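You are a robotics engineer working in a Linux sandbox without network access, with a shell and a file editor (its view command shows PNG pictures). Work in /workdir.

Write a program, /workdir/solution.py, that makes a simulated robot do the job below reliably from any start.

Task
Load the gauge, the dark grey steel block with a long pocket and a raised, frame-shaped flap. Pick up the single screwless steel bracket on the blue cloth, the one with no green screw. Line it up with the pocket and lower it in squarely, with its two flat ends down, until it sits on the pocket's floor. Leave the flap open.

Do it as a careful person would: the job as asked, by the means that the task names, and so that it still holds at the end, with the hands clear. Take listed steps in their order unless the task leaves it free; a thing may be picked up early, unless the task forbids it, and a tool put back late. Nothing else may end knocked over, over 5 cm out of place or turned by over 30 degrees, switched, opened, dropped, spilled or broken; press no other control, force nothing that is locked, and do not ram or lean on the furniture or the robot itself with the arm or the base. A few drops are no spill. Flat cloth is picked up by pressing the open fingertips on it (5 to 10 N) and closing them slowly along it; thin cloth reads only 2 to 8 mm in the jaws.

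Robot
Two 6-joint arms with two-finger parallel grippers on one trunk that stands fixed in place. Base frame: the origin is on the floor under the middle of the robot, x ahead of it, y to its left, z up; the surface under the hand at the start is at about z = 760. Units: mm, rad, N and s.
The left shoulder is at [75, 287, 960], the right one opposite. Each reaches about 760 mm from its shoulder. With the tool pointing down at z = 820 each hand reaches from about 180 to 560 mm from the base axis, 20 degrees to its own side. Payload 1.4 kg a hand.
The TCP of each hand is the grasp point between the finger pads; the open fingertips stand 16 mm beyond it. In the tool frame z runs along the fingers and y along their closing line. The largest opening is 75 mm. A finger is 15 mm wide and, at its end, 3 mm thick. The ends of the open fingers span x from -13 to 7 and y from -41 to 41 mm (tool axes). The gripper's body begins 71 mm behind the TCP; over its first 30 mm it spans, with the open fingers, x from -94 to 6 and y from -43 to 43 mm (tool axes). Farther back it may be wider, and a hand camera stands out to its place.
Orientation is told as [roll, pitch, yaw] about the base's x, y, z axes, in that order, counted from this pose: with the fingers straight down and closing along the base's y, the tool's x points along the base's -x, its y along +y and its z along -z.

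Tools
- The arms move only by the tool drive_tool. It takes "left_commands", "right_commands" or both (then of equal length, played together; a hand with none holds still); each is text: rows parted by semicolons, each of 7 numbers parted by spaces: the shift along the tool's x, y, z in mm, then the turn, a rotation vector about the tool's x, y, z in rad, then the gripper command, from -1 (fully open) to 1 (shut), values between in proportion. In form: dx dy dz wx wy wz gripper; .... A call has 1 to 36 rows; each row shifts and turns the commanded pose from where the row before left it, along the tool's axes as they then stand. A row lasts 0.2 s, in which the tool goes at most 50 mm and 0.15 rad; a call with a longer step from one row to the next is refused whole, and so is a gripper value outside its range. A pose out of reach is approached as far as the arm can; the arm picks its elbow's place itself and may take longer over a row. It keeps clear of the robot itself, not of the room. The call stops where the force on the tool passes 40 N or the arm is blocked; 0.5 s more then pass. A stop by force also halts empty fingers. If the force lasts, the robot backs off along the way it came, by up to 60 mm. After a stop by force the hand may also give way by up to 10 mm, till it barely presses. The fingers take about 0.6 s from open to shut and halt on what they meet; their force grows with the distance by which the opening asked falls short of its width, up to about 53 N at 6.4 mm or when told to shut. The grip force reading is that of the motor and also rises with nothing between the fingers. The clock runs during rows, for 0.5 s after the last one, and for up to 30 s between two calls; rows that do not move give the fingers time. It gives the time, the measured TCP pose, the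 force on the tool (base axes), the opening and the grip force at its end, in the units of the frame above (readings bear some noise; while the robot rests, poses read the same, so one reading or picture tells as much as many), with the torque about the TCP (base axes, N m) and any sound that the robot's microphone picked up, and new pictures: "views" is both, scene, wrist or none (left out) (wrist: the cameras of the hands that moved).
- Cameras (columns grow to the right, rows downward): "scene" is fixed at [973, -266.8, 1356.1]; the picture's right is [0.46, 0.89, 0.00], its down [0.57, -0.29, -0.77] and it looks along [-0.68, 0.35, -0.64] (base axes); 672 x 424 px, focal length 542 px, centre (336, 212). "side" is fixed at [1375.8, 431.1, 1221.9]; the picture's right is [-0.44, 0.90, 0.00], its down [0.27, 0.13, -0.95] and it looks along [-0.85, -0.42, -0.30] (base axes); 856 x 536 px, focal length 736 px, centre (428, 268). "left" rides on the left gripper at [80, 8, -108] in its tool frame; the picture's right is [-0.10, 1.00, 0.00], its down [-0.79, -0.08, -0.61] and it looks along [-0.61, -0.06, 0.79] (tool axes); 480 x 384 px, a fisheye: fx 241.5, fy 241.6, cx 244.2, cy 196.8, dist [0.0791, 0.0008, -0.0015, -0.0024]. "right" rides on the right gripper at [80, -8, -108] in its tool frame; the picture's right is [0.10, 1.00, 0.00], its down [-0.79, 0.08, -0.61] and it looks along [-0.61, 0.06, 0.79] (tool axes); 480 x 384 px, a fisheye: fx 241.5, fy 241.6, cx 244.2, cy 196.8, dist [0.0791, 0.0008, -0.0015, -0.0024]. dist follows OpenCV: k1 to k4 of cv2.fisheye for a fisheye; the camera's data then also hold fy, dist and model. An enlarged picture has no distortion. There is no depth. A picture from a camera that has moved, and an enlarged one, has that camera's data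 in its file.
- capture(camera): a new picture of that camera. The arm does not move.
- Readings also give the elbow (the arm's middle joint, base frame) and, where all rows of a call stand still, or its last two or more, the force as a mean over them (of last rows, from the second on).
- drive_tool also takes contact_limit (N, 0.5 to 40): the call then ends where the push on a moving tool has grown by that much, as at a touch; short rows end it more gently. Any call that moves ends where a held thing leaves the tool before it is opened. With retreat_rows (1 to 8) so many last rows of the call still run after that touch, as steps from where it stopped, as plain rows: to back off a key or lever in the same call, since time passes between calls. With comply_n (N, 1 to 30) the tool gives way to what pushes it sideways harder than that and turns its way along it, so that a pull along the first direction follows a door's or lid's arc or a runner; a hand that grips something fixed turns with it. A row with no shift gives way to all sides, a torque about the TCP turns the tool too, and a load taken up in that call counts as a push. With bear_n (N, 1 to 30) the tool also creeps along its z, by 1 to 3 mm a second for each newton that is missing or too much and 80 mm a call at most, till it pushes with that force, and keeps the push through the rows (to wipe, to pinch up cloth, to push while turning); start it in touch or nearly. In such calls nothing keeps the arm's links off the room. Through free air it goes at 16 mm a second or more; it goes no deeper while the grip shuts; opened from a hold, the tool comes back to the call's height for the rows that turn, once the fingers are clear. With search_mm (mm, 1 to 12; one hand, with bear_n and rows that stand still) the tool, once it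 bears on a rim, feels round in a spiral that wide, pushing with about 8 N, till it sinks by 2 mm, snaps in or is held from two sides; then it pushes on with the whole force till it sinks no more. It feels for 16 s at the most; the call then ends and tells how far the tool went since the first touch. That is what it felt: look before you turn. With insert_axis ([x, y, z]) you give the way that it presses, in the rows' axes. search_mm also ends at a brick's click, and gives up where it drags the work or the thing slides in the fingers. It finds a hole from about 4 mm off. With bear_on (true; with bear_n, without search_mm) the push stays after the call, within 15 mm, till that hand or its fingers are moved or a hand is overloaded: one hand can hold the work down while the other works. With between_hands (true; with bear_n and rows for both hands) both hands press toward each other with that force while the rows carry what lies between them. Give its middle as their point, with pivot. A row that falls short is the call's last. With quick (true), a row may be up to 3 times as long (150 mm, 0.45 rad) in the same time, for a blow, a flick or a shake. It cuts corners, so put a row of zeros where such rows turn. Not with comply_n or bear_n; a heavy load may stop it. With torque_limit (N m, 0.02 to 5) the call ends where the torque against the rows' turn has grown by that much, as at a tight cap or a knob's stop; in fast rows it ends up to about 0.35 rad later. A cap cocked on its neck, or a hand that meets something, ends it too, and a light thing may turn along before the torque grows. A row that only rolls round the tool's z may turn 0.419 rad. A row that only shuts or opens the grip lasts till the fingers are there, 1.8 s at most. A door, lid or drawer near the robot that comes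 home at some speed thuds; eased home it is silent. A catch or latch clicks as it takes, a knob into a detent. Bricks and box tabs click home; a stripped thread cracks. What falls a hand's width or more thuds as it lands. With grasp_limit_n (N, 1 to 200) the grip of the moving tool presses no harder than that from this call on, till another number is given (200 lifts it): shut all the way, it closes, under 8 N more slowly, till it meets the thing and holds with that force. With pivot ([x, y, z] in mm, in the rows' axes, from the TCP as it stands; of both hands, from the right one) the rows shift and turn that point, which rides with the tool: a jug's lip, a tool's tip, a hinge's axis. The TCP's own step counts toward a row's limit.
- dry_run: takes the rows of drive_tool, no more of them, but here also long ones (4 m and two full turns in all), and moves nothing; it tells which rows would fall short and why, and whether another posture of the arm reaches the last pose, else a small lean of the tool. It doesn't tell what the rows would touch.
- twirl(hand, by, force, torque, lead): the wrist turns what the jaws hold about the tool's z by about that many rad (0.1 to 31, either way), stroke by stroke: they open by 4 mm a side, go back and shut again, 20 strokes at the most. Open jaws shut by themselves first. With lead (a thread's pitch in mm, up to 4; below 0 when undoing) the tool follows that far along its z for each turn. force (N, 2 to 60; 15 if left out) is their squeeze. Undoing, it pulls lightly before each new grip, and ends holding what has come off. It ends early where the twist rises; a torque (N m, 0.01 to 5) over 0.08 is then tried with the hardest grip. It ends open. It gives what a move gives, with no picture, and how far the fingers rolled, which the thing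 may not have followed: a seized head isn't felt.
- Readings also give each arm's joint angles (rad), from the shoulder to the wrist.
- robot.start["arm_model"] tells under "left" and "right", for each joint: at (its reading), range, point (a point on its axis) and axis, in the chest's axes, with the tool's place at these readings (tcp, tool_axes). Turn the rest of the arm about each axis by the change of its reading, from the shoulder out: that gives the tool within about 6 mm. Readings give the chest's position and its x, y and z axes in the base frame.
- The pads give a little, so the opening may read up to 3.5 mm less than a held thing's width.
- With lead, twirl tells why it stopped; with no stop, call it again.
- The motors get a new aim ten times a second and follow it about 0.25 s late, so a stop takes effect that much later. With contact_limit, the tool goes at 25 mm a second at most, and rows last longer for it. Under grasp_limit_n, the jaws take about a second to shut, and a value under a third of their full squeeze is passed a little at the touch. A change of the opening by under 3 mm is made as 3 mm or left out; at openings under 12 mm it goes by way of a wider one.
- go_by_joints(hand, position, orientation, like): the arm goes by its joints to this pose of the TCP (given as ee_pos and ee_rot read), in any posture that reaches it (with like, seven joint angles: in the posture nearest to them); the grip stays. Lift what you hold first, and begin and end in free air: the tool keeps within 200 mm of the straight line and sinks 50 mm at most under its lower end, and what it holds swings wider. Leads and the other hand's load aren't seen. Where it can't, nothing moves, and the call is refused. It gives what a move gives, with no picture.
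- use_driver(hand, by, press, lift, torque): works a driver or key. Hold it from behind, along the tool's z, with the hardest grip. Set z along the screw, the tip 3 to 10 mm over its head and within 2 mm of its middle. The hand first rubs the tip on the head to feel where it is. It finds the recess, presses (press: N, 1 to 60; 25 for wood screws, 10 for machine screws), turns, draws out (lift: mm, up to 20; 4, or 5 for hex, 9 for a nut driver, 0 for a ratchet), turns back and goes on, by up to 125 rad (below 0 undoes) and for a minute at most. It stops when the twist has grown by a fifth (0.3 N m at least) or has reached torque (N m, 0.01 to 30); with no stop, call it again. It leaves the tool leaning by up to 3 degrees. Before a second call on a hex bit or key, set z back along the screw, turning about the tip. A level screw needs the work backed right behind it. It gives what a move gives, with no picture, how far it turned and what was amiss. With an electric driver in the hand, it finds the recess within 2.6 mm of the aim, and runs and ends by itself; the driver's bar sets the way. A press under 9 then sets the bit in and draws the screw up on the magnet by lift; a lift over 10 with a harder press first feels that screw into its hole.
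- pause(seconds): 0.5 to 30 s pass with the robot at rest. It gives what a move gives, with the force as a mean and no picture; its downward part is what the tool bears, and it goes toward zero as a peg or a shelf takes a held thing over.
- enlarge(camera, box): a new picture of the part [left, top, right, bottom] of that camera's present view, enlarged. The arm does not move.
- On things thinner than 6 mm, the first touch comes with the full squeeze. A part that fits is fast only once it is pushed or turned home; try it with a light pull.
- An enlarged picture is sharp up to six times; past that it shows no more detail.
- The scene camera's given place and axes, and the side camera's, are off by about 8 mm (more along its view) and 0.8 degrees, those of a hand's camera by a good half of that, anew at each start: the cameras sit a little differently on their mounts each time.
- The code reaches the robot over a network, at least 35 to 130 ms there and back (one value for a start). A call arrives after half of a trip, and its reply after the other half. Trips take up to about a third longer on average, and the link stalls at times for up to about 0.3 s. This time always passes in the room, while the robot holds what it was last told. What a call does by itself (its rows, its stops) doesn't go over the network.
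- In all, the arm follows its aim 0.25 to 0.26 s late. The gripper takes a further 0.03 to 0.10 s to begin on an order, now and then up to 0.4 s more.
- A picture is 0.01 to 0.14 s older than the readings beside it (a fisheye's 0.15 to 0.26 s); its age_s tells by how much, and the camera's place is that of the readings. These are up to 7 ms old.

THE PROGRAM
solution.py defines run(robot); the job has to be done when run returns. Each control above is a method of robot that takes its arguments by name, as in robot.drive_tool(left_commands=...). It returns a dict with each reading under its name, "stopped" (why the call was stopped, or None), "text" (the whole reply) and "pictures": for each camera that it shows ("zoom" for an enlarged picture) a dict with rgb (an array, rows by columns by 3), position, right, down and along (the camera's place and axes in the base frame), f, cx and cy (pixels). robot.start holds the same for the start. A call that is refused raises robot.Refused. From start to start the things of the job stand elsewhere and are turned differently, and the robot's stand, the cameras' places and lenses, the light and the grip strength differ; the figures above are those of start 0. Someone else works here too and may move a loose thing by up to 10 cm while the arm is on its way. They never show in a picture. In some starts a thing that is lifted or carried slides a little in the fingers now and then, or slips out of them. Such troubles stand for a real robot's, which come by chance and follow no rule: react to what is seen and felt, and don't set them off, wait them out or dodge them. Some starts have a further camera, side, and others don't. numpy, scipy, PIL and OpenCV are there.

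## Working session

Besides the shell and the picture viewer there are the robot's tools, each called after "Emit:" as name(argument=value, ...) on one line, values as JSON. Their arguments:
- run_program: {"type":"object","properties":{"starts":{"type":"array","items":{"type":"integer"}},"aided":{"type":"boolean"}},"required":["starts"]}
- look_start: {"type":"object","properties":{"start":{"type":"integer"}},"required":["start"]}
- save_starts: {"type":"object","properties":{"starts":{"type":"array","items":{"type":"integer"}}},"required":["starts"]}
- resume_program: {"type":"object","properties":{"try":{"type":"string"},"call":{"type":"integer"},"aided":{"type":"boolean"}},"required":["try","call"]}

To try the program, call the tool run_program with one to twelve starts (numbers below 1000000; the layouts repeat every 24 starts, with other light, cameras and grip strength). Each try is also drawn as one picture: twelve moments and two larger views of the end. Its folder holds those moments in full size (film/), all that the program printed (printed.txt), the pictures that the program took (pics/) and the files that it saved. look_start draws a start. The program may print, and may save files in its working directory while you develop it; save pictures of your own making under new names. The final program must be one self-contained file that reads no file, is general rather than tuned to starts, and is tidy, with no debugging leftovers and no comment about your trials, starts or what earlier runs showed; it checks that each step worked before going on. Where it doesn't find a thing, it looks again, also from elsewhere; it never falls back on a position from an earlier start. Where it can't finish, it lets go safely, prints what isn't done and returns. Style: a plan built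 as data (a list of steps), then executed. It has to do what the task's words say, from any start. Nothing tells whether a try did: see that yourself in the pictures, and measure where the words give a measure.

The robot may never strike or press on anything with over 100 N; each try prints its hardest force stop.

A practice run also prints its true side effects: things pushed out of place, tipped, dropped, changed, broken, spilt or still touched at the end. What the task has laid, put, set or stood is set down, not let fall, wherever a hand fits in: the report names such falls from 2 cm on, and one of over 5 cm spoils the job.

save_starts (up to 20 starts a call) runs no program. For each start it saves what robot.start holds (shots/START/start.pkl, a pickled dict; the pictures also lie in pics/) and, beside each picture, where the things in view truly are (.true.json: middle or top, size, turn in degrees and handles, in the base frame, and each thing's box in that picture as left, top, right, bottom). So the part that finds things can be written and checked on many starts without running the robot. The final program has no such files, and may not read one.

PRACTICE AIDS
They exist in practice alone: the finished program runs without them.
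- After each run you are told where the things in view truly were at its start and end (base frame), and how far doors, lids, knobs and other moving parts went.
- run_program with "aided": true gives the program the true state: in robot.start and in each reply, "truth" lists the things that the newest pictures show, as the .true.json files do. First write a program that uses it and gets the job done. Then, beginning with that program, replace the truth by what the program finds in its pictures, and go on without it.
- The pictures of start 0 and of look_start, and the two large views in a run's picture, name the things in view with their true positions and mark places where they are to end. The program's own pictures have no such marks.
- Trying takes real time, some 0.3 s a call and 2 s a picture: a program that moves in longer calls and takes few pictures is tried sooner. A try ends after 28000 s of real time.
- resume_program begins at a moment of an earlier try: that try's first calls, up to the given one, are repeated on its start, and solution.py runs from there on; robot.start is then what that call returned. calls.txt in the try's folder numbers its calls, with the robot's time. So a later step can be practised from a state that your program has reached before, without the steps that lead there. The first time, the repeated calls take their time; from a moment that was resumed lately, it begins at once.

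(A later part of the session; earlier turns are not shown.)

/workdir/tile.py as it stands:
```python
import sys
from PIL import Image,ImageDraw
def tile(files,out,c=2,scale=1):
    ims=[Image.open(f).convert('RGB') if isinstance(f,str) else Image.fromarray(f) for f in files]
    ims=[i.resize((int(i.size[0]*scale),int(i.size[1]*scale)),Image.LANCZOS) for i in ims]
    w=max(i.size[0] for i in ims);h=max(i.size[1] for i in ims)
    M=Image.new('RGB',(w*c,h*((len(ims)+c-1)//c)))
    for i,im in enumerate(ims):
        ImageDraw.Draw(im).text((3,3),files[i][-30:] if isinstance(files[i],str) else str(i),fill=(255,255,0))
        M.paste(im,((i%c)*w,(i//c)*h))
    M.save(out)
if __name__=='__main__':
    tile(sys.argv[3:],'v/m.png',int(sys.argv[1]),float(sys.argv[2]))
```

View /workdir/v/m.png

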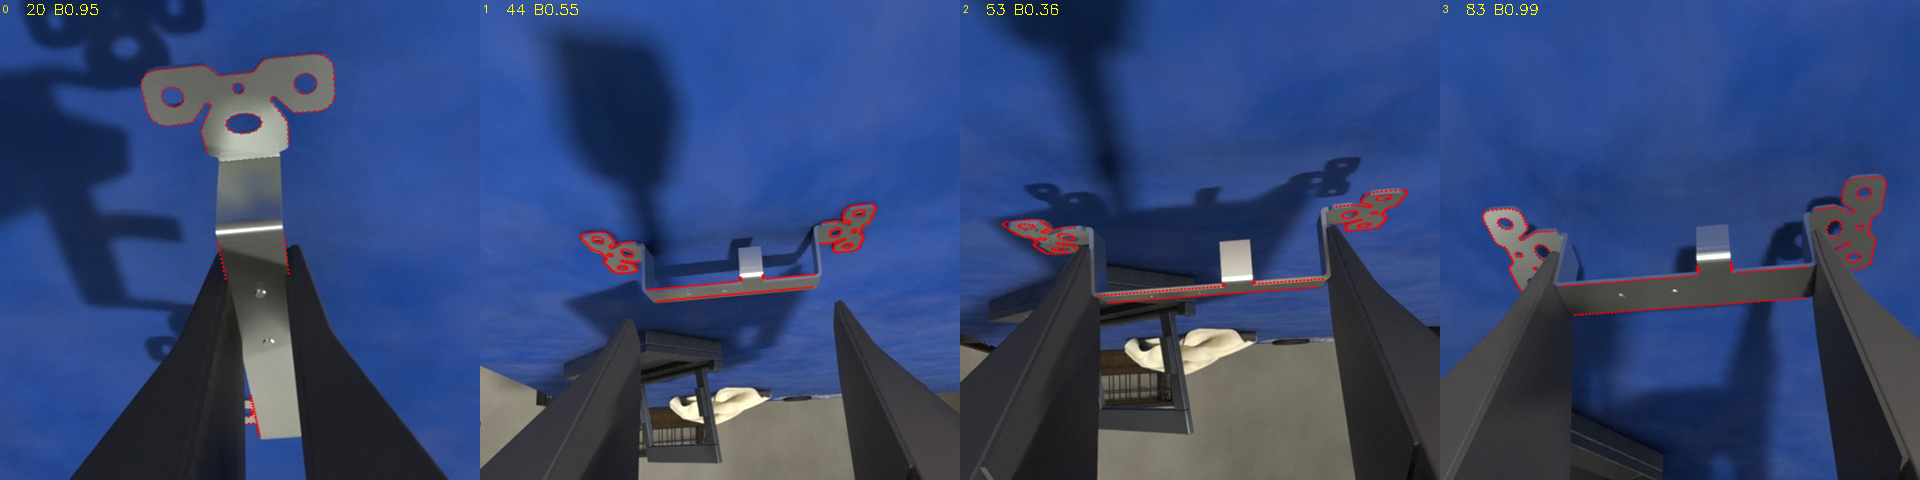

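```bash
cd /workdir && ls && ls parts runs && cat parts/p1_geom.py parts/p2_model.py parts/p3_track.py
```

```text
ba.py
lib.py
lib2.py
lst.py
mont.py
ov.py
parts
pics
rect.py
runs
shots
solution.py
start0
t1.py
t2.py
t3.py
t4.py
t5.py
t6.py
tile.py
v
parts:
dev0.py
dev1.py
p1_geom.py
p2_model.py
p3_track.py
p4_search.py
p5_kin.py
p6_hand.py
pm_param.py
x1.py

runs:
003_start5
003_start6
004_start3
005_start13
005_start23
006_start0
006_start1
006_start11
006_start14
006_start20
006_start9
007_start16
008_start15
008_start16
from functools import lru_cache, reduce
from itertools import product

import cv2
import numpy as np
from scipy.spatial import ConvexHull
from scipy.spatial.transform import Rotation

# ----------------------------------------------------------------------------
# Poses (4 x 4 matrices, mm and rad)
# ----------------------------------------------------------------------------

DEG = np.pi / 180
inv = np.linalg.inv
norm = np.linalg.norm


def pose(rotation=np.eye(3), place=(0, 0, 0)):
    result = np.eye(4)
    result[:3, :3] = rotation
    result[:3, 3] = place
    return result


def shift(x=0.0, y=0.0, z=0.0):
    return pose(place=(x, y, z))


def turn(x=0.0, y=0.0, z=0.0):
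    return pose(cv2.Rodrigues(np.array([x, y, z], float))[0])


def rotvec(frame):
    return Rotation.from_matrix(frame[:3, :3]).as_rotvec()


def apply(frame, points):
    return np.asarray(points, float) @ frame[:3, :3].T + frame[:3, 3]


def nudged(frame, step):
    """The frame shifted by step[:3] and turned about its own origin by step[3:] (outer axes)."""
    return pose(turn(*step[3:])[:3, :3] @ frame[:3, :3], frame[:3, 3] + step[:3])


def gap(start, goal):
    """The step with which nudged() takes start to goal."""
    return np.r_[goal[:3, 3] - start[:3, 3], rotvec(goal[:3, :3] @ start[:3, :3].T)]


def yaw_of(frame):
    return np.arctan2(frame[1, 0], frame[0, 0])


def tilt_of(frame):
    return np.arccos(np.clip(frame[2, 2], -1, 1))


def wrapped(angle):
    return (angle + np.pi) % (2 * np.pi) - np.pi


def unit(vectors):
    return vectors / (norm(vectors, axis=-1, keepdims=True) + 1e-12)


def box(xs, ys, zs):
    return np.array([[x, y, z] for x in xs for y in ys for z in zs], float)


# ----------------------------------------------------------------------------
# Shapes of the bracket, the gauge and the hand
# ----------------------------------------------------------------------------

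TABLE_Z = 760.0
RIM_HEIGHT = 15.0       # the gauge's top over the cloth
POCKET_DEPTH = 6.0
SHEET = 1.2             # the bracket's thickness
BRIDGE_TOP = 20.43
BRIDGE_HALF = (33.5, 5.77)
FULL_OPENING = 75.0
FLAP = shift(0, 27.8, 4.0) @ turn(-10 * DEG)    # the open flap in the gauge's frame

OUTLINE, FACE_EDGE, STROKE = range(3)


def solid(corners):
    """The bounding planes of a convex body."""
    return np.unique(ConvexHull(corners).equations.round(6), axis=0)


class Model:
    """Samples on a thing's edges and painted strokes, and convex solids that can hide them."""

    def __init__(self, samples, bodies):
        table = np.vstack(samples)
        self.points, self.along, self.outward = table[:, 0:3], table[:, 3:6], table[:, 6:9]
        self.radius, self.slack, self.kind = table[:, 9:].T
        self.bodies = bodies
        self.corners = np.vstack(bodies)
        self.solids = [solid(body) for body in bodies]


def line(start, end, outward, kind, pitch, radius=0.0, slack=0.05):
    start, end = np.array(start, float), np.array(end, float)
    count = max(1, round(norm(end - start) / pitch))
    parts = (np.arange(count)[:, None] + 0.5) / count
    rest = [*unit(end - start), *outward, radius, slack, kind]
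    return np.c_[start + parts * (end - start), np.tile(rest, (count, 1))]


def oval(centre, rx, ry, kind, count, arc=(0, 360)):
    angle = (arc[0] + (np.arange(count) + 0.5) / count * (arc[1] - arc[0])) * DEG
    cos, sin, zero = np.cos(angle), np.sin(angle), np.zeros(count)
    return np.c_[centre + np.c_[rx * cos, ry * sin, zero], unit(np.c_[-rx * sin, ry * cos, zero]),
                 -unit(np.c_[ry * cos, rx * sin, zero]), zero, zero + 0.05, zero + kind]


def block_edges(limits, frame, slack, radius=0.8):
    """The rounded edges of a block; those that reach the cloth blend into its shadow."""
    limits = np.sort(np.array(limits, float), axis=1) + [radius, -radius]
    samples = []
    for axis in range(3):
        others = [k for k in range(3) if k != axis]
        for ends in product((0, 1), repeat=2):
            points, outward = np.zeros((2, 3)), np.zeros(3)
            points[:, axis] = limits[axis] + [1, -1]
            points[:, others] = limits[others, ends]
            outward[others] = 2 * np.array(ends) - 1
            points = apply(frame, points)
            samples.append(line(*points, frame[:3, :3] @ outward, OUTLINE, 2.0, radius,
                                0.6 if points[:, 2].min() < -5 else slack))
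    return samples


def bracket_model():
    """Origin under the middle, level with the flat ends; x along it, the side tab toward +y."""
    ear = [(35.5, 7.59), (40.56, 7.88), (45.45, 5.17), (46.1, 5.99), (42.33, 9.15), (42.15, 14.29),
           (43.46, 16.04), (45.23, 16.59), (51.07, 16.49), (52.69, 14.91), (53.0, 13.17),
           (52.98, 4.99), (50.79, 2.93), (50.79, 0.0)]
    length, width = BRIDGE_HALF
    samples, bodies = [], []
    for end in (-1, 1):
        for side in (-1, 1):
            for (x0, y0), (x1, y1) in zip(ear, ear[1:]):
                samples.append(line((end * x0, side * y0, SHEET), (end * x1, side * y1, SHEET),
                                    (end * (y0 - y1), side * (x1 - x0), 0), FACE_EDGE, 1.1))
            samples.append(oval((end * 47.72, side * 11.59, SHEET), 1.92, 1.92, FACE_EDGE, 12))
        samples.append(oval((end * 48.12, 0, SHEET), 0.99, 0.99, FACE_EDGE, 6))
        samples.append(oval((end * 41.13, 0, SHEET), 2.03, 3.21, FACE_EDGE, 14))
        bodies.append(box((end * (length - SHEET), end * length), (-6, 6), (1.5, 19.5)))
        bodies.append(box((end * 42.5, end * 53), (-16.5, 16.5), (0, 0.3)))
    for x0, x1, side in ((-31, 31, -1), (-31, 3, 1), (13, 31, 1)):
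        samples.append(line((x0, side * width, BRIDGE_TOP), (x1, side * width, BRIDGE_TOP),
                            (0, side, 0), FACE_EDGE, 1.0))
    for x, side in ((3.93, -1), (12.11, 1)):
        samples.append(line((x, 6.3, BRIDGE_TOP), (x, 9.3, BRIDGE_TOP), (side, 0, 0), FACE_EDGE, 0.4))
    bodies.append(box((-length, length), (-width, width), (19.2, 20.2)))
    bodies.append(box((4, 12), (9.8, 11), (8, 19.5)))
    return Model(samples, bodies)


def gauge_model():
    """Origin in the middle of the pocket's mouth; x along it, the flap toward +y."""
    level = np.eye(4)
    blocks = [(((-70, 70), (-40, 32), (-RIM_HEIGHT, 0)), level, 0.05),
              (((-52.7, 52.7), (-3.25, 1.9), (62.8, 78.7)), FLAP, 0.15)]
    extras = [apply(FLAP, box((-62, 62), (-1.8, 1.8), (-1.8, 1.8)))]
    for end in (-1, 1):
        blocks.append((((end * 62, end * 70), (24, 32), (0, 8.5)), level, 0.3))
        blocks.append((((end * 42.6, end * 52.7), (-3.25, 1.9), (0, 63.8)), FLAP, 0.15))
        extras.append(apply(FLAP, box((end * 43, end * 53), (-8.5, 0), (14, 42))))
    samples = [edge for block in blocks for edge in block_edges(*block)]
    samples.append(line((-60, 27.8, 4), (60, 27.8, 4), (0, 1, 0.3), OUTLINE, 2.5, 2.5, 0.3))

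    # The lettering "GO 106.6 x 33.6" on the top face.
    samples.append(oval((-29.36, -28.81, 0), 2.41, 2.74, STROKE, 12, (70, 290)))
    samples.append(oval((-22.58, -28.81, 0), 2.52, 2.77, STROKE, 16))
    samples.append(oval((-7.5, -28.81, 0), 1.68, 2.77, STROKE, 12))
    samples.append(line((-12.01, -30.2, 0), (-12.01, -27, 0), (1, 0, 0), STROKE, 0.6))
    samples += [oval((x, -29.86, 0), 1.5, 1.67, STROKE, 9, (-170, 100)) for x in (-2.7, 4.49, 30.07)]
    samples += [oval((x, -30.19, 0), 1.59, 1.35, STROKE, 6, (-130, 40)) for x in (18.07, 22.93)]
    for dx, dy in product((-0.72, 0.72), (-1, 1)):
        samples.append(line((11.16 + dx, -29.42 + dy, 0), (11.16 + 2 * dx, -29.42 + 2 * dy, 0),
                            (1, 0, 0), STROKE, 0.6))
    bodies = [apply(frame, box(*(np.sort(limits, axis=1) + [0.3, -0.3]))) for limits, frame, _ in blocks]
    return Model(samples, bodies + extras)


@lru_cache(maxsize=None)
def hand_model(opening):
    """The fingers' outlines and the gripper's solids in the tool frame."""
    sections = [(16, -5.5, 3.0), (-9, -28.5, 7.1), (-28, -48, 14.7), (-38, -66, 18.8),
                (-43, -94, 21.0), (-71, -94, 24.5)]       # z, rear x and thickness of a finger
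    outlines = [((-6.54, -0.37, 14), (-43.5, 1.69, -25), (0, -1, 0), 2.0),
                ((-4, 0, 16), (4, 0, 16), (0, -1, 0), 0.6),
                ((6.2, 0.5, 15.7), (6.2, 2.2, 15.7), (1, 0, 1), 0.2),
                ((6.12, 3.04, 14), (6.12, 6.77, -7), (0, 1, 0), 1.0),
                ((6.12, 7.44, -11), (6.12, 19.55, -40), (0, 1, 0), 1.0)]
    samples, bodies = [], [box((-94, 6), (-43, 43), (-101, -71))]
    for side in (-1, 1):
        mirror, offset = np.array([1, side, 1]), np.array([0, opening / 2, 0])
        for start, end, outward, pitch in outlines:
            samples.append(line((start + offset) * mirror, (end + offset) * mirror,
                                outward * mirror, OUTLINE, pitch))
        rings = [(box((rear, 6.1), (0, thick), (z,)) + offset) * mirror for z, rear, thick in sections]
        bodies += [np.vstack(pair) for pair in zip(rings, rings[1:])]
    return Model(samples, bodies)


BRACKET, GAUGE = bracket_model(), gauge_model()


# ----------------------------------------------------------------------------
# Fitting a model's edges to pictures
# ----------------------------------------------------------------------------

def blueness(rgb):
    return (rgb[..., 2] - rgb[..., 0]) / (rgb[..., 2] + rgb[..., 0] + 12.0)


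class View:
    """One picture with its lens; place is where its camera is said to be."""

    def __init__(self, picture):
        self.lens = picture
        self.rgb = np.asarray(picture["rgb"], np.float32)
        self.size = np.array(self.rgb.shape[1::-1])
        u, _, vt = np.linalg.svd(np.c_[picture["right"], picture["down"], picture["along"]])
        self.place = pose(u @ vt, picture["position"])
        self._blurred = {}

    def project(self, points):
        """Pixel indices of points given in the camera's axes."""
        lens = self.lens
        if lens.get("dist") is None:
            flat = points[..., :2] / np.maximum(points[..., 2:], 1.0)
        else:
            radius = norm(points[..., :2], axis=-1, keepdims=True) + 1e-9
            angle = np.arctan2(radius, points[..., 2:])
            bent = angle * np.polyval([*lens["dist"][::-1], 1.0], angle * angle)
            flat = points[..., :2] * (bent / radius)
        return flat * [lens["f"], lens.get("fy", lens["f"])] + [lens["cx"] - 0.5, lens["cy"] - 0.5]

    def shows(self, pixels, margin=0):
        return np.all((pixels >= margin) & (pixels <= self.size - 1 - margin), axis=-1)

    def blurred(self, sigma):
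        sigma = max(0.5, round(2 * sigma) / 2)
        if sigma not in self._blurred:
            self._blurred[sigma] = cv2.GaussianBlur(self.rgb, (0, 0), sigma)
        return self._blurred[sigma]


def sample(image, pixels):
    pixels = pixels.astype(np.float32)
    return cv2.remap(image, pixels[..., 0], pixels[..., 1], cv2.INTER_LINEAR,
                     borderMode=cv2.BORDER_REPLICATE)


def hidden(points, blockers):
    """Which points (camera axes) lie behind one of the (solids, their frame) pairs."""
    result = np.zeros(len(points), bool)
    for solids, frame in blockers:
        back = inv(frame)
        eye, rays = back[:3, 3], points @ back[:3, :3].T
        for planes in solids:
            rate = rays @ planes[:, :3].T + 1e-12
            cut = -(planes[:, :3] @ eye + planes[:, 3]) / rate
            enter = np.where(rate < 0, cut, 0).max(axis=1)
            leave = np.where(rate > 0, cut, 1).min(axis=1)
            result |= np.maximum(enter, 0) < np.minimum(leave, 1)
    return result


def edge_points(model, frame):
    """The model's edge samples as seen from the camera: place, direction and outward side."""
    points = apply(frame, model.points)
    along = model.along @ frame[:3, :3].T
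    out = unit(np.cross(along, points))
    out *= np.where(np.sum(out * (model.outward @ frame[:3, :3].T), axis=1) < 0, -1, 1)[:, None]
    return points + out * model.radius[:, None], along, out


def visible_edges(model, frame, blockers):
    points, _, out = edge_points(model, frame)
    own = [(model.solids, frame)]
    stretch = np.where(model.kind == OUTLINE, 3.0, 1 - 0.4 / norm(points, axis=1))[:, None]
    seen = ~hidden((points + 0.5 * out) * stretch, own)
    seen &= ~hidden((points + 1.2 * out) * stretch, own) | (model.kind != OUTLINE)
    facing = -unit(points) @ frame[:3, 2]
    seen &= (model.kind == OUTLINE) | (facing > 0.15)
    for side in (-1.0, 1.0):
        seen &= ~hidden(points + side * out, blockers)
    return seen


def match_edges(model, frame, view, seen, reach, on_cloth):
    """Seeks each edge sample within reach (mm) across its edge.

    Gives the samples' numbers, the pixels found, the normals, pixels per mm and strengths.
    """
    points, along, out = edge_points(model, frame)
    pixels = view.project(points)
    index = np.flatnonzero(seen & view.shows(pixels, 4) & (points[:, 2] > 15))
    if len(index) == 0:
        return None
    points, pixels = points[index], pixels[index]
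    tangent = unit(view.project(points + 0.1 * along[index]) - pixels)
    normal = tangent[:, ::-1] * [1, -1]
    scale = np.sum((view.project(points + 0.1 * out[index]) - pixels) * normal, axis=1) * 10
    normal *= np.sign(scale)[:, None]
    scale = np.abs(scale)
    stride = max(0.6, reach * np.median(scale) / 12)
    steps = np.arange(-24, 25)
    image = view.blurred(0.7 * stride)
    line = pixels[:, None] + (steps * stride)[None, :, None] * normal[:, None]
    colours = sum(sample(image, line + side * stride * tangent[:, None]) for side in (-2, 0, 2)) / 3

    def at(values, offset):
        return values[:, 11 + offset:38 + offset]

    grey, blue = colours.mean(axis=2), blueness(colours)
    wide = 2 if stride > 1 else 3
    response = norm(at(colours, 1) - at(colours, -1), axis=2) / np.sqrt(at(grey, 0) + 20) / 2
    if on_cloth:
        response *= np.clip((at(blue, wide) - at(blue, -wide) - 0.04) / 0.2, 0, 1)
    half = int(np.clip(round(0.7 * np.median(scale) / stride), 2, 11))
    soft = cv2.GaussianBlur(grey, (15, 1), half / 2.5)
    ridge = (at(soft, 0) - np.maximum(at(soft, half), at(soft, -half))) / (at(soft, 0) + 20)
    crest = (2 * at(soft, 0) - at(soft, half) - at(soft, -half)) / 40
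    response = np.where((model.kind[index] == STROKE)[:, None], crest * (ridge > 0.03), response)

    peaks = (response[:, 1:-1] >= response[:, :-2]) & (response[:, 1:-1] > response[:, 2:])
    offsets = steps[12:37] * stride
    span = np.maximum(reach * scale, 2.0)[:, None]
    merit = np.sqrt(np.maximum(response[:, 1:-1], 0)) * peaks * np.exp(-(offsets / span) ** 2)
    merit *= (np.abs(offsets) <= 1.3 * span) & (response[:, 1:-1] > 0.2)
    rows, best = np.arange(len(index)), merit.argmax(axis=1)
    before, top, after = (response[rows, best + k] for k in range(3))
    fine = np.clip(0.5 * (after - before) / np.maximum(2 * top - before - after, 1e-6), -0.5, 0.5)
    found = pixels + (offsets[best] + fine * stride)[:, None] * normal
    strength = np.clip(top, 0, 1) * (merit[rows, best] > 0)
    return index, found, normal, scale, strength


class Fit:
    """A model's frame in camera axes, the share of its edges that were found, and its spread."""

    def __init__(self, frame, share=0.0, count=0, spread=None):
        self.frame, self.share, self.count, self.spread = frame, share, count, spread


def fit_model(model, guess, views, reaches, blockers=(), on_cloth=True, trust=(15.0, 0.15)):
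    """Refines guess over pictures from one camera place, with ever shorter reaches (mm).

    trust says how far (mm, rad; one pair or six values in the model's axes) guess may be off.
    """
    sigmas = np.repeat(trust, 6 // len(trust))
    axes = np.kron(np.eye(2), guess[:3, :3])
    prior = axes @ np.diag(1 / sigmas ** 2) @ axes.T
    frame, result = guess, Fit(guess)
    for reach in reaches:
        seen = visible_edges(model, frame, blockers)
        points = edge_points(model, frame)[0]
        slopes, misses, strengths, noises = [], [], [], []
        for view in views:
            match = match_edges(model, frame, view, seen, reach, on_cloth)
            if match is None:
                continue
            index, found, normal, scale, strength = match
            pixels = view.project(points[index])
            pull = np.stack([np.sum((view.project(points[index] + 0.01 * axis) - pixels) * normal, axis=1)
                             for axis in np.eye(3)], axis=1) / (0.01 * scale[:, None])
            slopes.append(np.c_[pull, np.cross(points[index] - frame[:3, 3], pull)])
            misses.append(np.sum((found - pixels) * normal, axis=1) / scale)
            strengths.append(strength)
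            noises.append(np.hypot(0.4 / scale, model.slack[index]))
        if not slopes:
            return Fit(guess)
        slopes, misses, strengths, noise = map(np.concatenate, (slopes, misses, strengths, noises))
        step, drift = np.zeros(6), gap(guess, frame)
        for width in (0.6, 0.4, 0.25, 0.2, 0.15):
            tolerance = np.maximum(width * reach, 1.5 * noise)
            weights = strengths / (1 + ((misses - slopes @ step) / tolerance) ** 2) ** 2
            weights /= (2 * tolerance) ** 2
            firmness = slopes.T @ (slopes * weights[:, None]) + prior
            step = np.linalg.solve(firmness, slopes.T @ (weights * misses) - prior @ drift)
        frame = nudged(frame, step)
        good = (np.abs(misses - slopes @ step) < 2.5 * noise) & (strengths > 0)
        result = Fit(frame, good.mean(), int(good.sum()), inv(firmness))
    return result
```

```bash
cd /workdir && cat parts/p4_search.py parts/p5_kin.py parts/p6_hand.py
```

```text
# ----------------------------------------------------------------------------
# Searching the cloth for a shape
# ----------------------------------------------------------------------------

WORK_AREA = ((230.0, 830.0), (-480.0, 420.0))


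def table_map(view, camera, xs, ys):
    """Per point of the table: 0 where the picture shows cloth, 1 where something else, 0.5 if unseen."""
    x, y = np.meshgrid(xs, ys)
    points = apply(inv(camera), np.stack([x, y, np.full_like(x, TABLE_Z)], axis=-1))
    pixels = view.project(points)
    blue = blueness(view.blurred(0.5))
    cloth = np.median(blue[blue > 0.25]) if np.any(blue > 0.25) else 0.5
    other = np.clip((0.7 - blue / cloth) / 0.35, 0, 1).astype(np.float32)
    seen = view.shows(pixels) & (points[..., 2] > 10)
    return np.where(seen, sample(other, np.clip(pixels, -9, 9999)), 0.5).astype(np.float32)


def silhouette_kernel(model, frame, eye, cell):
    """Weights that reward other colours inside the model's shadow from eye, and cloth around it."""
    shadows = []
    for body in model.bodies:
        rays = apply(frame, body) - eye
        reach = (TABLE_Z - eye[2]) / np.minimum(rays[:, 2:], -1.0)
        shadows.append(np.clip((eye + rays * reach - frame[:3, 3])[:, :2], -190, 190) / cell)
    rim = int(round(5 / cell))
    half = int(np.abs(np.vstack(shadows)).max()) + rim + 2
    inside = np.zeros((2 * half + 1,) * 2, np.uint8)
    for shadow in shadows:
        cv2.fillConvexPoly(inside, cv2.convexHull(np.round(shadow + half).astype(np.int32)), 1)
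    ring = cv2.dilate(inside, np.ones((2 * rim + 1,) * 2, np.uint8)) - inside
    return (inside / inside.sum() - ring / max(ring.sum(), 1)).astype(np.float32), half


def search(model, rest, view, camera, area, count, tile=150.0):
    """The likeliest (score, frame) pairs for the model lying on the table in the attitude rest."""
    cell = 2.5 if model is GAUGE else 1.5
    border = int(200 / cell) + 4
    xs, ys = (np.arange(-border, (high - low) / cell + border) * cell + low for low, high in area)
    table = table_map(view, camera, xs, ys)
    side, hits = int(tile / cell), []
    for i, j in product(range(border, len(xs) - border, side), range(border, len(ys) - border, side)):
        i_end, j_end = min(i + side, len(xs) - border), min(j + side, len(ys) - border)
        nearby = table[j - 20:j_end + 20, i - 20:i_end + 20]
        if (nearby > 0.6).sum() < 20 or (nearby < 0.4).sum() < 20:
            continue
        middle = shift(xs[(i + i_end) // 2], ys[(j + j_end) // 2], TABLE_Z)
        for yaw in np.arange(0, 360, 6) * DEG:
            kernel, half = silhouette_kernel(model, middle @ turn(z=yaw) @ rest, camera[:3, 3], cell)
            patch = table[j - half:j_end + half, i - half:i_end + half]
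            _, score, _, (u, v) = cv2.minMaxLoc(cv2.matchTemplate(patch, kernel, cv2.TM_CCORR))
            hits.append((score, xs[i + u], ys[j + v], yaw))
    best = []
    for score, x, y, yaw in sorted(hits, reverse=True):
        if score < 0.3 or len(best) == count:
            break
        if all(np.hypot(x - x1, y - y1) > 25 or abs(wrapped(yaw - yaw1)) > 0.5 for _, x1, y1, yaw1 in best):
            best.append((score, x, y, yaw))
    return [(score, shift(x, y, TABLE_Z) @ turn(z=yaw) @ rest) for score, x, y, yaw in best]


# ----------------------------------------------------------------------------
# Reach and clearance
# ----------------------------------------------------------------------------

DOWN = pose(np.diag([-1.0, 1.0, -1.0]))


class Arm:
    """An arm's kinematics, for many poses at once."""

    def __init__(self, reading, side):
        model = reading["arm_model"][side]
        chest = pose(np.transpose(reading["chest axes"]), reading["chest position"])
        real = norm(model["axis"], axis=1) > 0.5
        self.at = np.array(model["at"])[real]
        self.limits = np.array(model["range"])[real]
        self.points = apply(chest, model["point"])[real]
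        self.axes = unit(np.array(model["axis"])[real] @ chest[:3, :3].T)
        self.tool = chest @ pose(np.transpose(model["tool_axes"]), model["tcp"])

    def forward(self, angles):
        """Tool frames, and each joint's point and axis."""
        frames = np.tile(np.eye(4), (len(angles), 1, 1))
        points, axes = [], []
        for point, axis, change in zip(self.points, self.axes, (angles - self.at).T):
            points.append(frames[:, :3, :3] @ point + frames[:, :3, 3])
            axes.append(frames[:, :3, :3] @ axis)
            joint = np.tile(np.eye(4), (len(angles), 1, 1))
            joint[:, :3, :3] = Rotation.from_rotvec(change[:, None] * axis).as_matrix()
            joint[:, :3, 3] = point - joint[:, :3, :3] @ point
            frames = frames @ joint
        return frames @ self.tool, np.stack(points, 1), np.stack(axes, 1)

    def solve(self, goals):
        """Joint angles for the tool frames, and whether these are met."""
        goals = np.reshape(goals, (-1, 4, 4))
        angles = np.tile(self.at, (len(goals), 1))
        for _ in range(16):
            tools, points, axes = self.forward(angles)
            twist = Rotation.from_matrix(goals[:, :3, :3] @ tools[:, :3, :3].transpose(0, 2, 1))
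            miss = np.c_[(goals[:, :3, 3] - tools[:, :3, 3]) / 300, twist.as_rotvec()]
            rates = np.concatenate([np.cross(axes, tools[:, None, :3, 3] - points) / 300, axes], axis=2)
            damped = rates @ rates.transpose(0, 2, 1) + 1e-3 * np.eye(6)
            step = np.linalg.solve(damped, rates @ miss[..., None])[..., 0]
            angles = angles + step / np.maximum(1, norm(step, axis=1, keepdims=True) / 0.5)
            angles = np.clip(angles, *(self.limits + [-0.3, 0.3]).T)
        return angles, norm(miss, axis=1) < 1e-3

    def ease(self, goals):
        """How far (rad) each tool frame is from a joint's limit or a stretched elbow."""
        angles, met = self.solve(goals)
        points = self.forward(angles)[1]
        bones = norm(points[:, 2] - points[:, 1], axis=1) + norm(points[:, 3] - points[:, 2], axis=1)
        spare = (bones - norm(points[:, 3] - points[:, 1], axis=1)) / 150
        room = np.minimum(angles - self.limits[:, 0], self.limits[:, 1] - angles).min(axis=1)
        return np.where(met, np.minimum(room, spare), -1.0)


CAMERA_BODY = box((-15, 104), (-22, 22), (-134, -102))
GAUGE_SKIN = np.vstack([GAUGE.points[GAUGE.kind == OUTLINE][::3], GAUGE.corners,
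                        apply(FLAP, box(range(-40, 41, 10), (0,), range(10, 61, 10))),
                        box(range(-60, 61, 15), (-25, -17, 17), (0,))])


def distance(frames, solids, points):
    """The least distance (at the safe side) from the points to solids that ride with each frame."""
    frames = np.reshape(frames, (-1, 4, 4))
    local = ((points - frames[:, None, :3, 3]) @ frames[:, :3, :3]).astype(np.float32)
    least = np.full(len(frames), np.inf)
    for planes in solids:
        planes = planes.astype(np.float32)
        outside = reduce(np.maximum, (local @ plane[:3] + plane[3] for plane in planes))
        least = np.minimum(least, outside.min(axis=1))
    return least


def clearance(tools, opening, gauge):
    """The gap between the hand and the gauge with its flap."""
    solids = hand_model(round(opening)).solids + [solid(CAMERA_BODY)]
    return distance(tools, solids, apply(gauge, GAUGE_SKIN))


# ----------------------------------------------------------------------------
# Cameras and hands
# ----------------------------------------------------------------------------

class Setback(Exception):
    """A step did not work; the job looks again and plans anew."""


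def enlarged(robot, camera, whole, points, margin):
    """A close view of the points (camera axes) with a margin in mm, or None if out of sight."""
    pixels = whole.project(points)
    pad = margin * whole.lens["f"] / norm(points.mean(axis=0))
    border = 0 if whole.lens.get("dist") is None else np.array([50, 15])
    low = np.maximum(pixels.min(axis=0) - pad, border).astype(int)
    high = np.minimum(pixels.max(axis=0) + pad, whole.size - border).astype(int)
    if min(high - low) < 16:
        return None
    return View(robot.enlarge(camera=camera, box=[*low.tolist(), *high.tolist()])["pictures"]["zoom"])


def scattered_fit(model, guess, views, spread, blockers=(), **options):
    """The best fit from guesses scattered across the line of sight."""
    sight = unit(guess[:3, 3])
    across = unit(np.cross(sight, [0, 1, 0]))
    best = Fit(guess)
    for a, b in sorted(product((-1, 0, 1), repeat=2), key=norm):
        start = shift(*spread * (a * across + b * np.cross(sight, across))) @ guess
        fit = fit_model(model, start, views, (6, 5, 4, 3, 2, 1.5, 1), blockers, **options)
        best = max(best, fit, key=lambda each: each.share)
        if best.share > 0.75:
            break
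    return best


def either_way_round(fit, views, blockers=(), **options):
    """The bracket's fit, or the same turned by half a turn if its side tab agrees better."""
    fits = [fit_model(BRACKET, fit.frame @ turn(z=yaw), views, (1.5, 1, 0.7), blockers, **options)
            for yaw in (0, np.pi)]
    return max(fits, key=lambda each: each.share)


class Hand:
    """One arm with its gripper and camera.

    The motors' readings miss the true pose by a bias that changes with the posture; every
    sighting of a thing on the table renews it, so poses near that thing are exact.
    """

    def __init__(self, robot, side):
        self.robot, self.side, self.reply = robot, side, robot.start
        self.arm = Arm(robot.start, side)
        self.aim = self.read()
        self.opening = FULL_OPENING
        self.bias = np.zeros(6)
        self.whole = View(robot.start["pictures"].get(side) or robot.capture(camera=side)["pictures"][side])
        self.mount = inv(self.read()) @ self.whole.place
        self.calibrated = False
        self.load = None        # the held bracket's frame in the tool frame

    def value(self, name):
        return self.reply[f"{self.side}_{name}"]

    def read(self):
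        attitude = Rotation.from_euler("xyz", self.value("ee_rot")).as_matrix()
        return pose(attitude, self.value("ee_pos")) @ DOWN

    def tool(self):
        return nudged(self.read(), self.bias)

    def camera(self):
        return self.tool() @ self.mount

    def drive(self, aims, speed=25.0, rest=0, **options):
        """Sends the commanded pose through the aims at speed (mm a row); tells why it stopped."""
        grip = 1 - 2 * self.opening / FULL_OPENING
        rows, ends, start = [], [], self.aim
        for aim in list(aims) + [aims[-1] if len(aims) else start] * rest:
            step = gap(start, aim)
            count = max(1, int(np.ceil(max(norm(step[:3]), 200 * norm(step[3:])) / speed)))
            for _ in range(count):
                rows.append([*(step.reshape(2, 3) / count @ start[:3, :3]).ravel(), grip])
                start = nudged(start, step / count)
                ends.append(start)
        for first in range(0, len(rows), 36):
            text = "; ".join(" ".join(f"{x:.6f}" for x in row) for row in rows[first:first + 36])
            self.reply = self.robot.drive_tool(**{f"{self.side}_commands": text}, **options)
            self.aim = ends[min(first + 36, len(rows)) - 1]
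            lag = gap(self.aim, self.read())
            if self.reply["stopped"] or norm(lag[:3]) > 35 or norm(lag[3:]) > 0.2:
                self.aim = self.read()
                return self.reply["stopped"] or "it fell short"
        return None

    def move(self, goals, speed=25.0, rest=1):
        """Goes through the true poses; being stopped on the way is a setback."""
        reason = self.drive([nudged(goal, -self.bias) for goal in goals], speed, rest)
        if reason:
            raise Setback(f"the {self.side} hand stopped: {reason}")

    def settle(self, goal, within=1.0):
        """Works off what the soft joints leave between the hand and a true pose."""
        for _ in range(8):
            miss = gap(self.tool(), goal)
            if norm(miss[:3]) < within and norm(miss[3:]) < within * 0.012:
                return
            self.drive([nudged(self.aim, 0.8 * miss)], 8.0, rest=1)

    def set_opening(self, opening, **options):
        self.opening = opening
        self.drive([], rest=3, **options)

    def blockers(self, with_load=True):
        back = inv(self.mount)
        result = [(hand_model(round(self.value("gripper_width"))).solids, back)]
        if with_load and self.load is not None:
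            result.append((BRACKET.solids, back @ self.load))
        return result

    def close_view(self, frame, points, margin):
        view = enlarged(self.robot, self.side, self.whole, apply(frame, points), margin)
        return [] if view is None else [view]

    def calibrate(self):
        """Finds where the camera sits on its mount from the outlines of the open fingers."""
        fingers, guess = hand_model(FULL_OPENING), inv(self.mount)
        views = []
        for side in (-1, 1):
            views += self.close_view(guess, box((-20, 6), (side * 37, side * 48), (-20, 16)), 8)
        fit = scattered_fit(fingers, guess, views, 5.0, on_cloth=False, trust=(4.0, 0.006))
        self.calibrated = fit.share > 0.5
        if self.calibrated:
            self.mount = inv(fit.frame)
        return self.calibrated

    def anchor(self, seen, rest):
        """Renews the bias from a thing that lies on the table as rest; gives that thing's frame."""
        ground = self.mount @ seen @ inv(rest)
        sensed = self.read() @ ground
        axis = np.cross(sensed[:3, 2], [0, 0, 1])
        self.bias = np.r_[0, 0, 0, unit(axis) * tilt_of(sensed)]
        self.bias[2] = TABLE_Z - (self.tool() @ ground)[2, 3]
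        return self.tool() @ ground @ rest

    def sight(self, model, expected, rest, margin=25.0):
        """The model's fit in this hand's camera if it is within margin of where it is expected."""
        camera, blockers = self.camera(), self.blockers()
        guess = inv(camera) @ expected
        views = self.close_view(guess, model.corners[model.corners[:, 2] < 50], margin)
        if not views:
            return None
        fit = fit_model(model, guess, views, (5, 4, 3, 2, 1.5, 1), blockers)
        if fit.share < 0.75:
            area = [(middle - 2 * margin, middle + 2 * margin) for middle in expected[:2, 3]]
            for _, frame in search(model, rest, views[0], camera, area, 2) + [(0, expected)]:
                other = scattered_fit(model, inv(camera) @ frame, views, 5.0, blockers)
                fit = max(fit, other, key=lambda each: each.share)
                if fit.share > 0.75:
                    break
        if model is BRACKET:
            fit = either_way_round(fit, views, blockers)
        fit = fit_model(model, fit.frame, views, (1, 0.7, 0.5), blockers)
        return fit if fit.share > 0.5 and fit.count > 80 else None
```

```bash
cd /workdir && cat parts/dev1.py parts/x1.py ov.py lib2.py t5.py
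```

```text
# ---- development hooks
import pickle,time,os,traceback
np.set_printoptions(suppress=True,precision=2,linewidth=200)
LOGF=open('log.txt','w')
def log(*a): print(*a,file=LOGF,flush=True)
def six(T): return np.r_[T[:3,3],Rotation.from_matrix(T[:3,:3]).as_euler('xyz')/DEG]
def deg6(s): return np.r_[s[:3],s[3:]/DEG]
PICS={}
class Spy:
    def __init__(s,robot): s.r=robot;s.start=robot.start;s.n=0;s.truth={};s.note(robot.start);s.f=open('replies.txt','w')
    def note(s,r):
        for t in r.get('truth') or []: s.truth[t['name'].split()[0]]=t
    def __getattr__(s,k):
        def f(**kw):
            s.n+=1;r=getattr(s.r,k)(**kw);s.note(r)
            for p in r.get('pictures',{}).values(): p['n']=s.n;PICS[s.n]=p
            print('##',s.n,k,{a:str(b)[:80] for a,b in kw.items()},'\n',r['text'],file=s.f,flush=True)
            return r
        return f
    def B(s): b=s.truth['screwless'];return shift(*b['centre'][:2],760)@turn(z=b['yaw']*DEG)
    def G(s): p=s.truth['pocket'];return shift(*p['top'][:2],775)@turn(z=p['yaw']*DEG)
FITS={}
_fit=fit_model
def fit_model(model,guess,views,reaches,blockers=(),*a,**k):
    f=_fit(model,guess,views,reaches,blockers,*a,**k)
    P=edge_points(model,f.frame)[0][visible_edges(model,f.frame,blockers)]
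    for v in views: FITS.setdefault(v.lens.get('n',0),{})['B' if model is BRACKET else 'G' if model is GAUGE else 'F']=(v.project(P),f.share,f.frame,[b[1] for b in blockers])
    return f
def dump(): pickle.dump((FITS,PICS),open('fits.pkl','wb'))
def grip(kind,lean,side=0,depth=8):
    R=turn(x=side*DEG)@turn(z=0 if kind=='A' else np.pi/2)@DOWN@turn(y=-lean*DEG)
    tips=apply(R,[[6,0,16],[-5.5,0,16]])
    if kind=='L': return shift(*(-tips.mean(0)[:2]),6-tips[:,2].min())@R
    return shift(0,0,19.8)@R@shift(z=depth-16)
def run(robot):
    robot=Spy(robot)
    try: go(robot)
    finally: dump()
def go(robot):
    h=Hand(robot,'left');o=Hand(robot,'right');o.move([shift(280,-380,1000)@DOWN])
    log('cal',h.calibrate(),six(h.mount))
    B=robot.B()
    for kind,lean,side,force in (('A',10,0,200),('L',40,0,200),('L',10,0,200),('A',10,15,200),('A',10,15,15),('A',25,28,200),('A',25,28,15)):
        opts=[B@turn(z=f*np.pi)@grip(kind,lean,side) for f in(0,1)]
        f=int(np.argmax(h.arm.ease(np.array(opts))))
        g=shift(-14 if kind=='A' else 0)@turn(z=f*np.pi)@grip(kind,lean,side)
        h.opening=30 if kind=='A' else 75
        h.move([shift(z=60)@B@g],rest=2)
        for up in(22,0):
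            fit=h.sight(BRACKET,B,np.eye(4));B1=h.anchor(fit.frame,np.eye(4))
            if abs(wrapped(yaw_of(B1)-yaw_of(B)))>2: log('FLIP')
            B=B1;log(robot.n,kind,lean,side,'sight',round(fit.share,2),six(B),'bias',deg6(h.bias),'true',robot.truth['screwless']['centre'],robot.truth['screwless']['yaw'])
            h.move([shift(z=up+3)@B@g],8);h.settle(shift(z=up)@B@g)
        def inhand(tag,guess):
            v=h.close_view(inv(h.mount)@guess,BRACKET.corners,8)
            f=scattered_fit(BRACKET,inv(h.mount)@guess,v,4,h.blockers(False),trust=(5,.5))
            f=fit_model(BRACKET,f.frame,v,(1,.7,.5),h.blockers(False))
            L=h.mount@f.frame
            log(robot.n,tag,round(f.share,2),f.count,six(g@L),'w',h.value('gripper_width'),h.value('grip_force'),'F',h.value('force'),robot.truth['screwless']['tilt'],robot.truth['screwless']['foot_top_z'],'sd',deg6(np.sqrt(np.diag(f.spread))))
            return L
        L=inhand('open',inv(g))
        h.set_opening(0,grasp_limit_n=force);L=inhand('shut',L)
        try: h.move([shift(z=25)@B@g],8)
        except Setback as e:
            log(e);h.move([shift(z=60)@B@g]);continue
        L=inhand('up',L)
        robot.pause(seconds=20);L=inhand('wait',L)
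        T=B@inv(L);h.move([shift(z=12)@T],8);h.settle(shift(z=1)@T)
        if side==0:
            for i in range(8):
                h.drive([shift(z=-2)@h.aim],rest=2);log(' press',deg6(gap(T,h.tool())),deg6(gap(h.aim,h.read()))[2],h.value('force'))
            L=inhand('pressed',L)
            h.drive([shift(z=14)@h.aim],rest=2)
        h.set_opening(30 if kind=='A' else 75)
        h.move([shift(z=60)@T],10)
import sys,pickle,glob,cv2,numpy as np
from PIL import Image
from tile import tile
d=sys.argv[1];F,P=pickle.load(open(d+'/fits.pkl','rb'));s=float(sys.argv[2]);ims=[]
ns=[int(x) for x in sys.argv[3:]] or sorted(F)
if len(ns)==2 and ns[1]<0: ns=[n for n in range(ns[0],-ns[1]+1) if n in P]
for n in ns:
    if n not in P: continue
    im=P[n]['rgb'];k=s*480/im.shape[1]
    im=cv2.resize(im,None,fx=k,fy=k,interpolation=cv2.INTER_CUBIC if k>1 else cv2.INTER_AREA);t=str(n)
    for nm,x in F.get(n,{}).items():
        for u in (x[0]+.5)*k-.5: cv2.circle(im,tuple(int(round(a*16)) for a in np.clip(u,-999,9999)),8,dict(B=(255,0,0),G=(0,255,0),F=(255,255,0))[nm],-1,cv2.LINE_AA,4)
        t+=' %s%.2f'%(nm,x[1])
    cv2.putText(im,t,(25,14),0,.5,(255,255,0));ims.append(im)
tile(ims,'v/m.png',min(len(ims),int(1950/(480*s))))
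import pickle,sys,json,glob,time
for f in sorted(x[15:-3] for x in glob.glob('/workdir/parts/p[0-9]*.py')): exec(open(f'/workdir/parts/{f}.py').read())
from tile import tile
np.set_printoptions(suppress=True,precision=3,linewidth=200)
def draw(view,items,s=1):
    im=cv2.resize(view.rgb.astype(np.uint8),None,fx=s,fy=s,interpolation=cv2.INTER_CUBIC)
    for k,(m,F,bl) in enumerate(items):
        P=edge_points(m,F)[0][visible_edges(m,F,bl)]
        for u in (view.project(P)+.5)*s-.5: cv2.circle(im,tuple(int(round(x*16)) for x in np.clip(u,-999,9999)),12,[(255,0,0),(0,255,0),(255,255,0)][k],-1,cv2.LINE_AA,4)
    return im
def load(s):
    T={}
    for f in glob.glob(f'/workdir/shots/{s}/pics/*.true.json'):
        for t in json.load(open(f))['things']: T[t['name']]=t
    d=pickle.load(open(f'/workdir/shots/{s}/start.pkl','rb'))
    b=T['screwless steel bracket'];p=T['pocket of the gauge']
    return d,shift(*b['centre'][:2],760)@turn(z=b['yaw']*DEG),shift(*p['top'][:2],775)@turn(z=p['yaw']*DEG)
from lib2 import *
def grip(kind,lean):
    R=turn(z=0 if kind=='A' else np.pi/2)@DOWN@turn(y=-lean*DEG)
    tips=apply(R,[[6,0,16],[-5.5,0,16]])
    return shift(*(-tips.mean(0)[:2]),(10 if kind=='A' else 6)-tips[:,2].min())@R
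L=[-10,0,10,20,25,30,35,40,45,50,55]
for s in range(24):
    d,B,G=load(s);line_=f'{s}:'
    for nm,O in (('G',G@shift(z=-6)),('B',B)):
        line_+=' || '+nm
        for h in('right','left'):
            a=Arm(d,h)
            for kind in 'AL':
                ok=[]
                for f in(0,1):
                    T=np.array([O@turn(z=f*np.pi)@grip(kind,l) for l in L])
                    e=np.minimum(a.ease(T),a.ease(shift(z=30)@T));c=clearance(T,75 if kind=='L' else 20 if nm=='G' else 35,G)
                    g=[l for l,x,y in zip(L,e,c) if x>.13 and y>2]
                    if g: ok.append(f'{min(g)}..{max(g)}')
                if ok: line_+=f' {h[0]}{kind} '+','.join(ok)
    print(line_)
```

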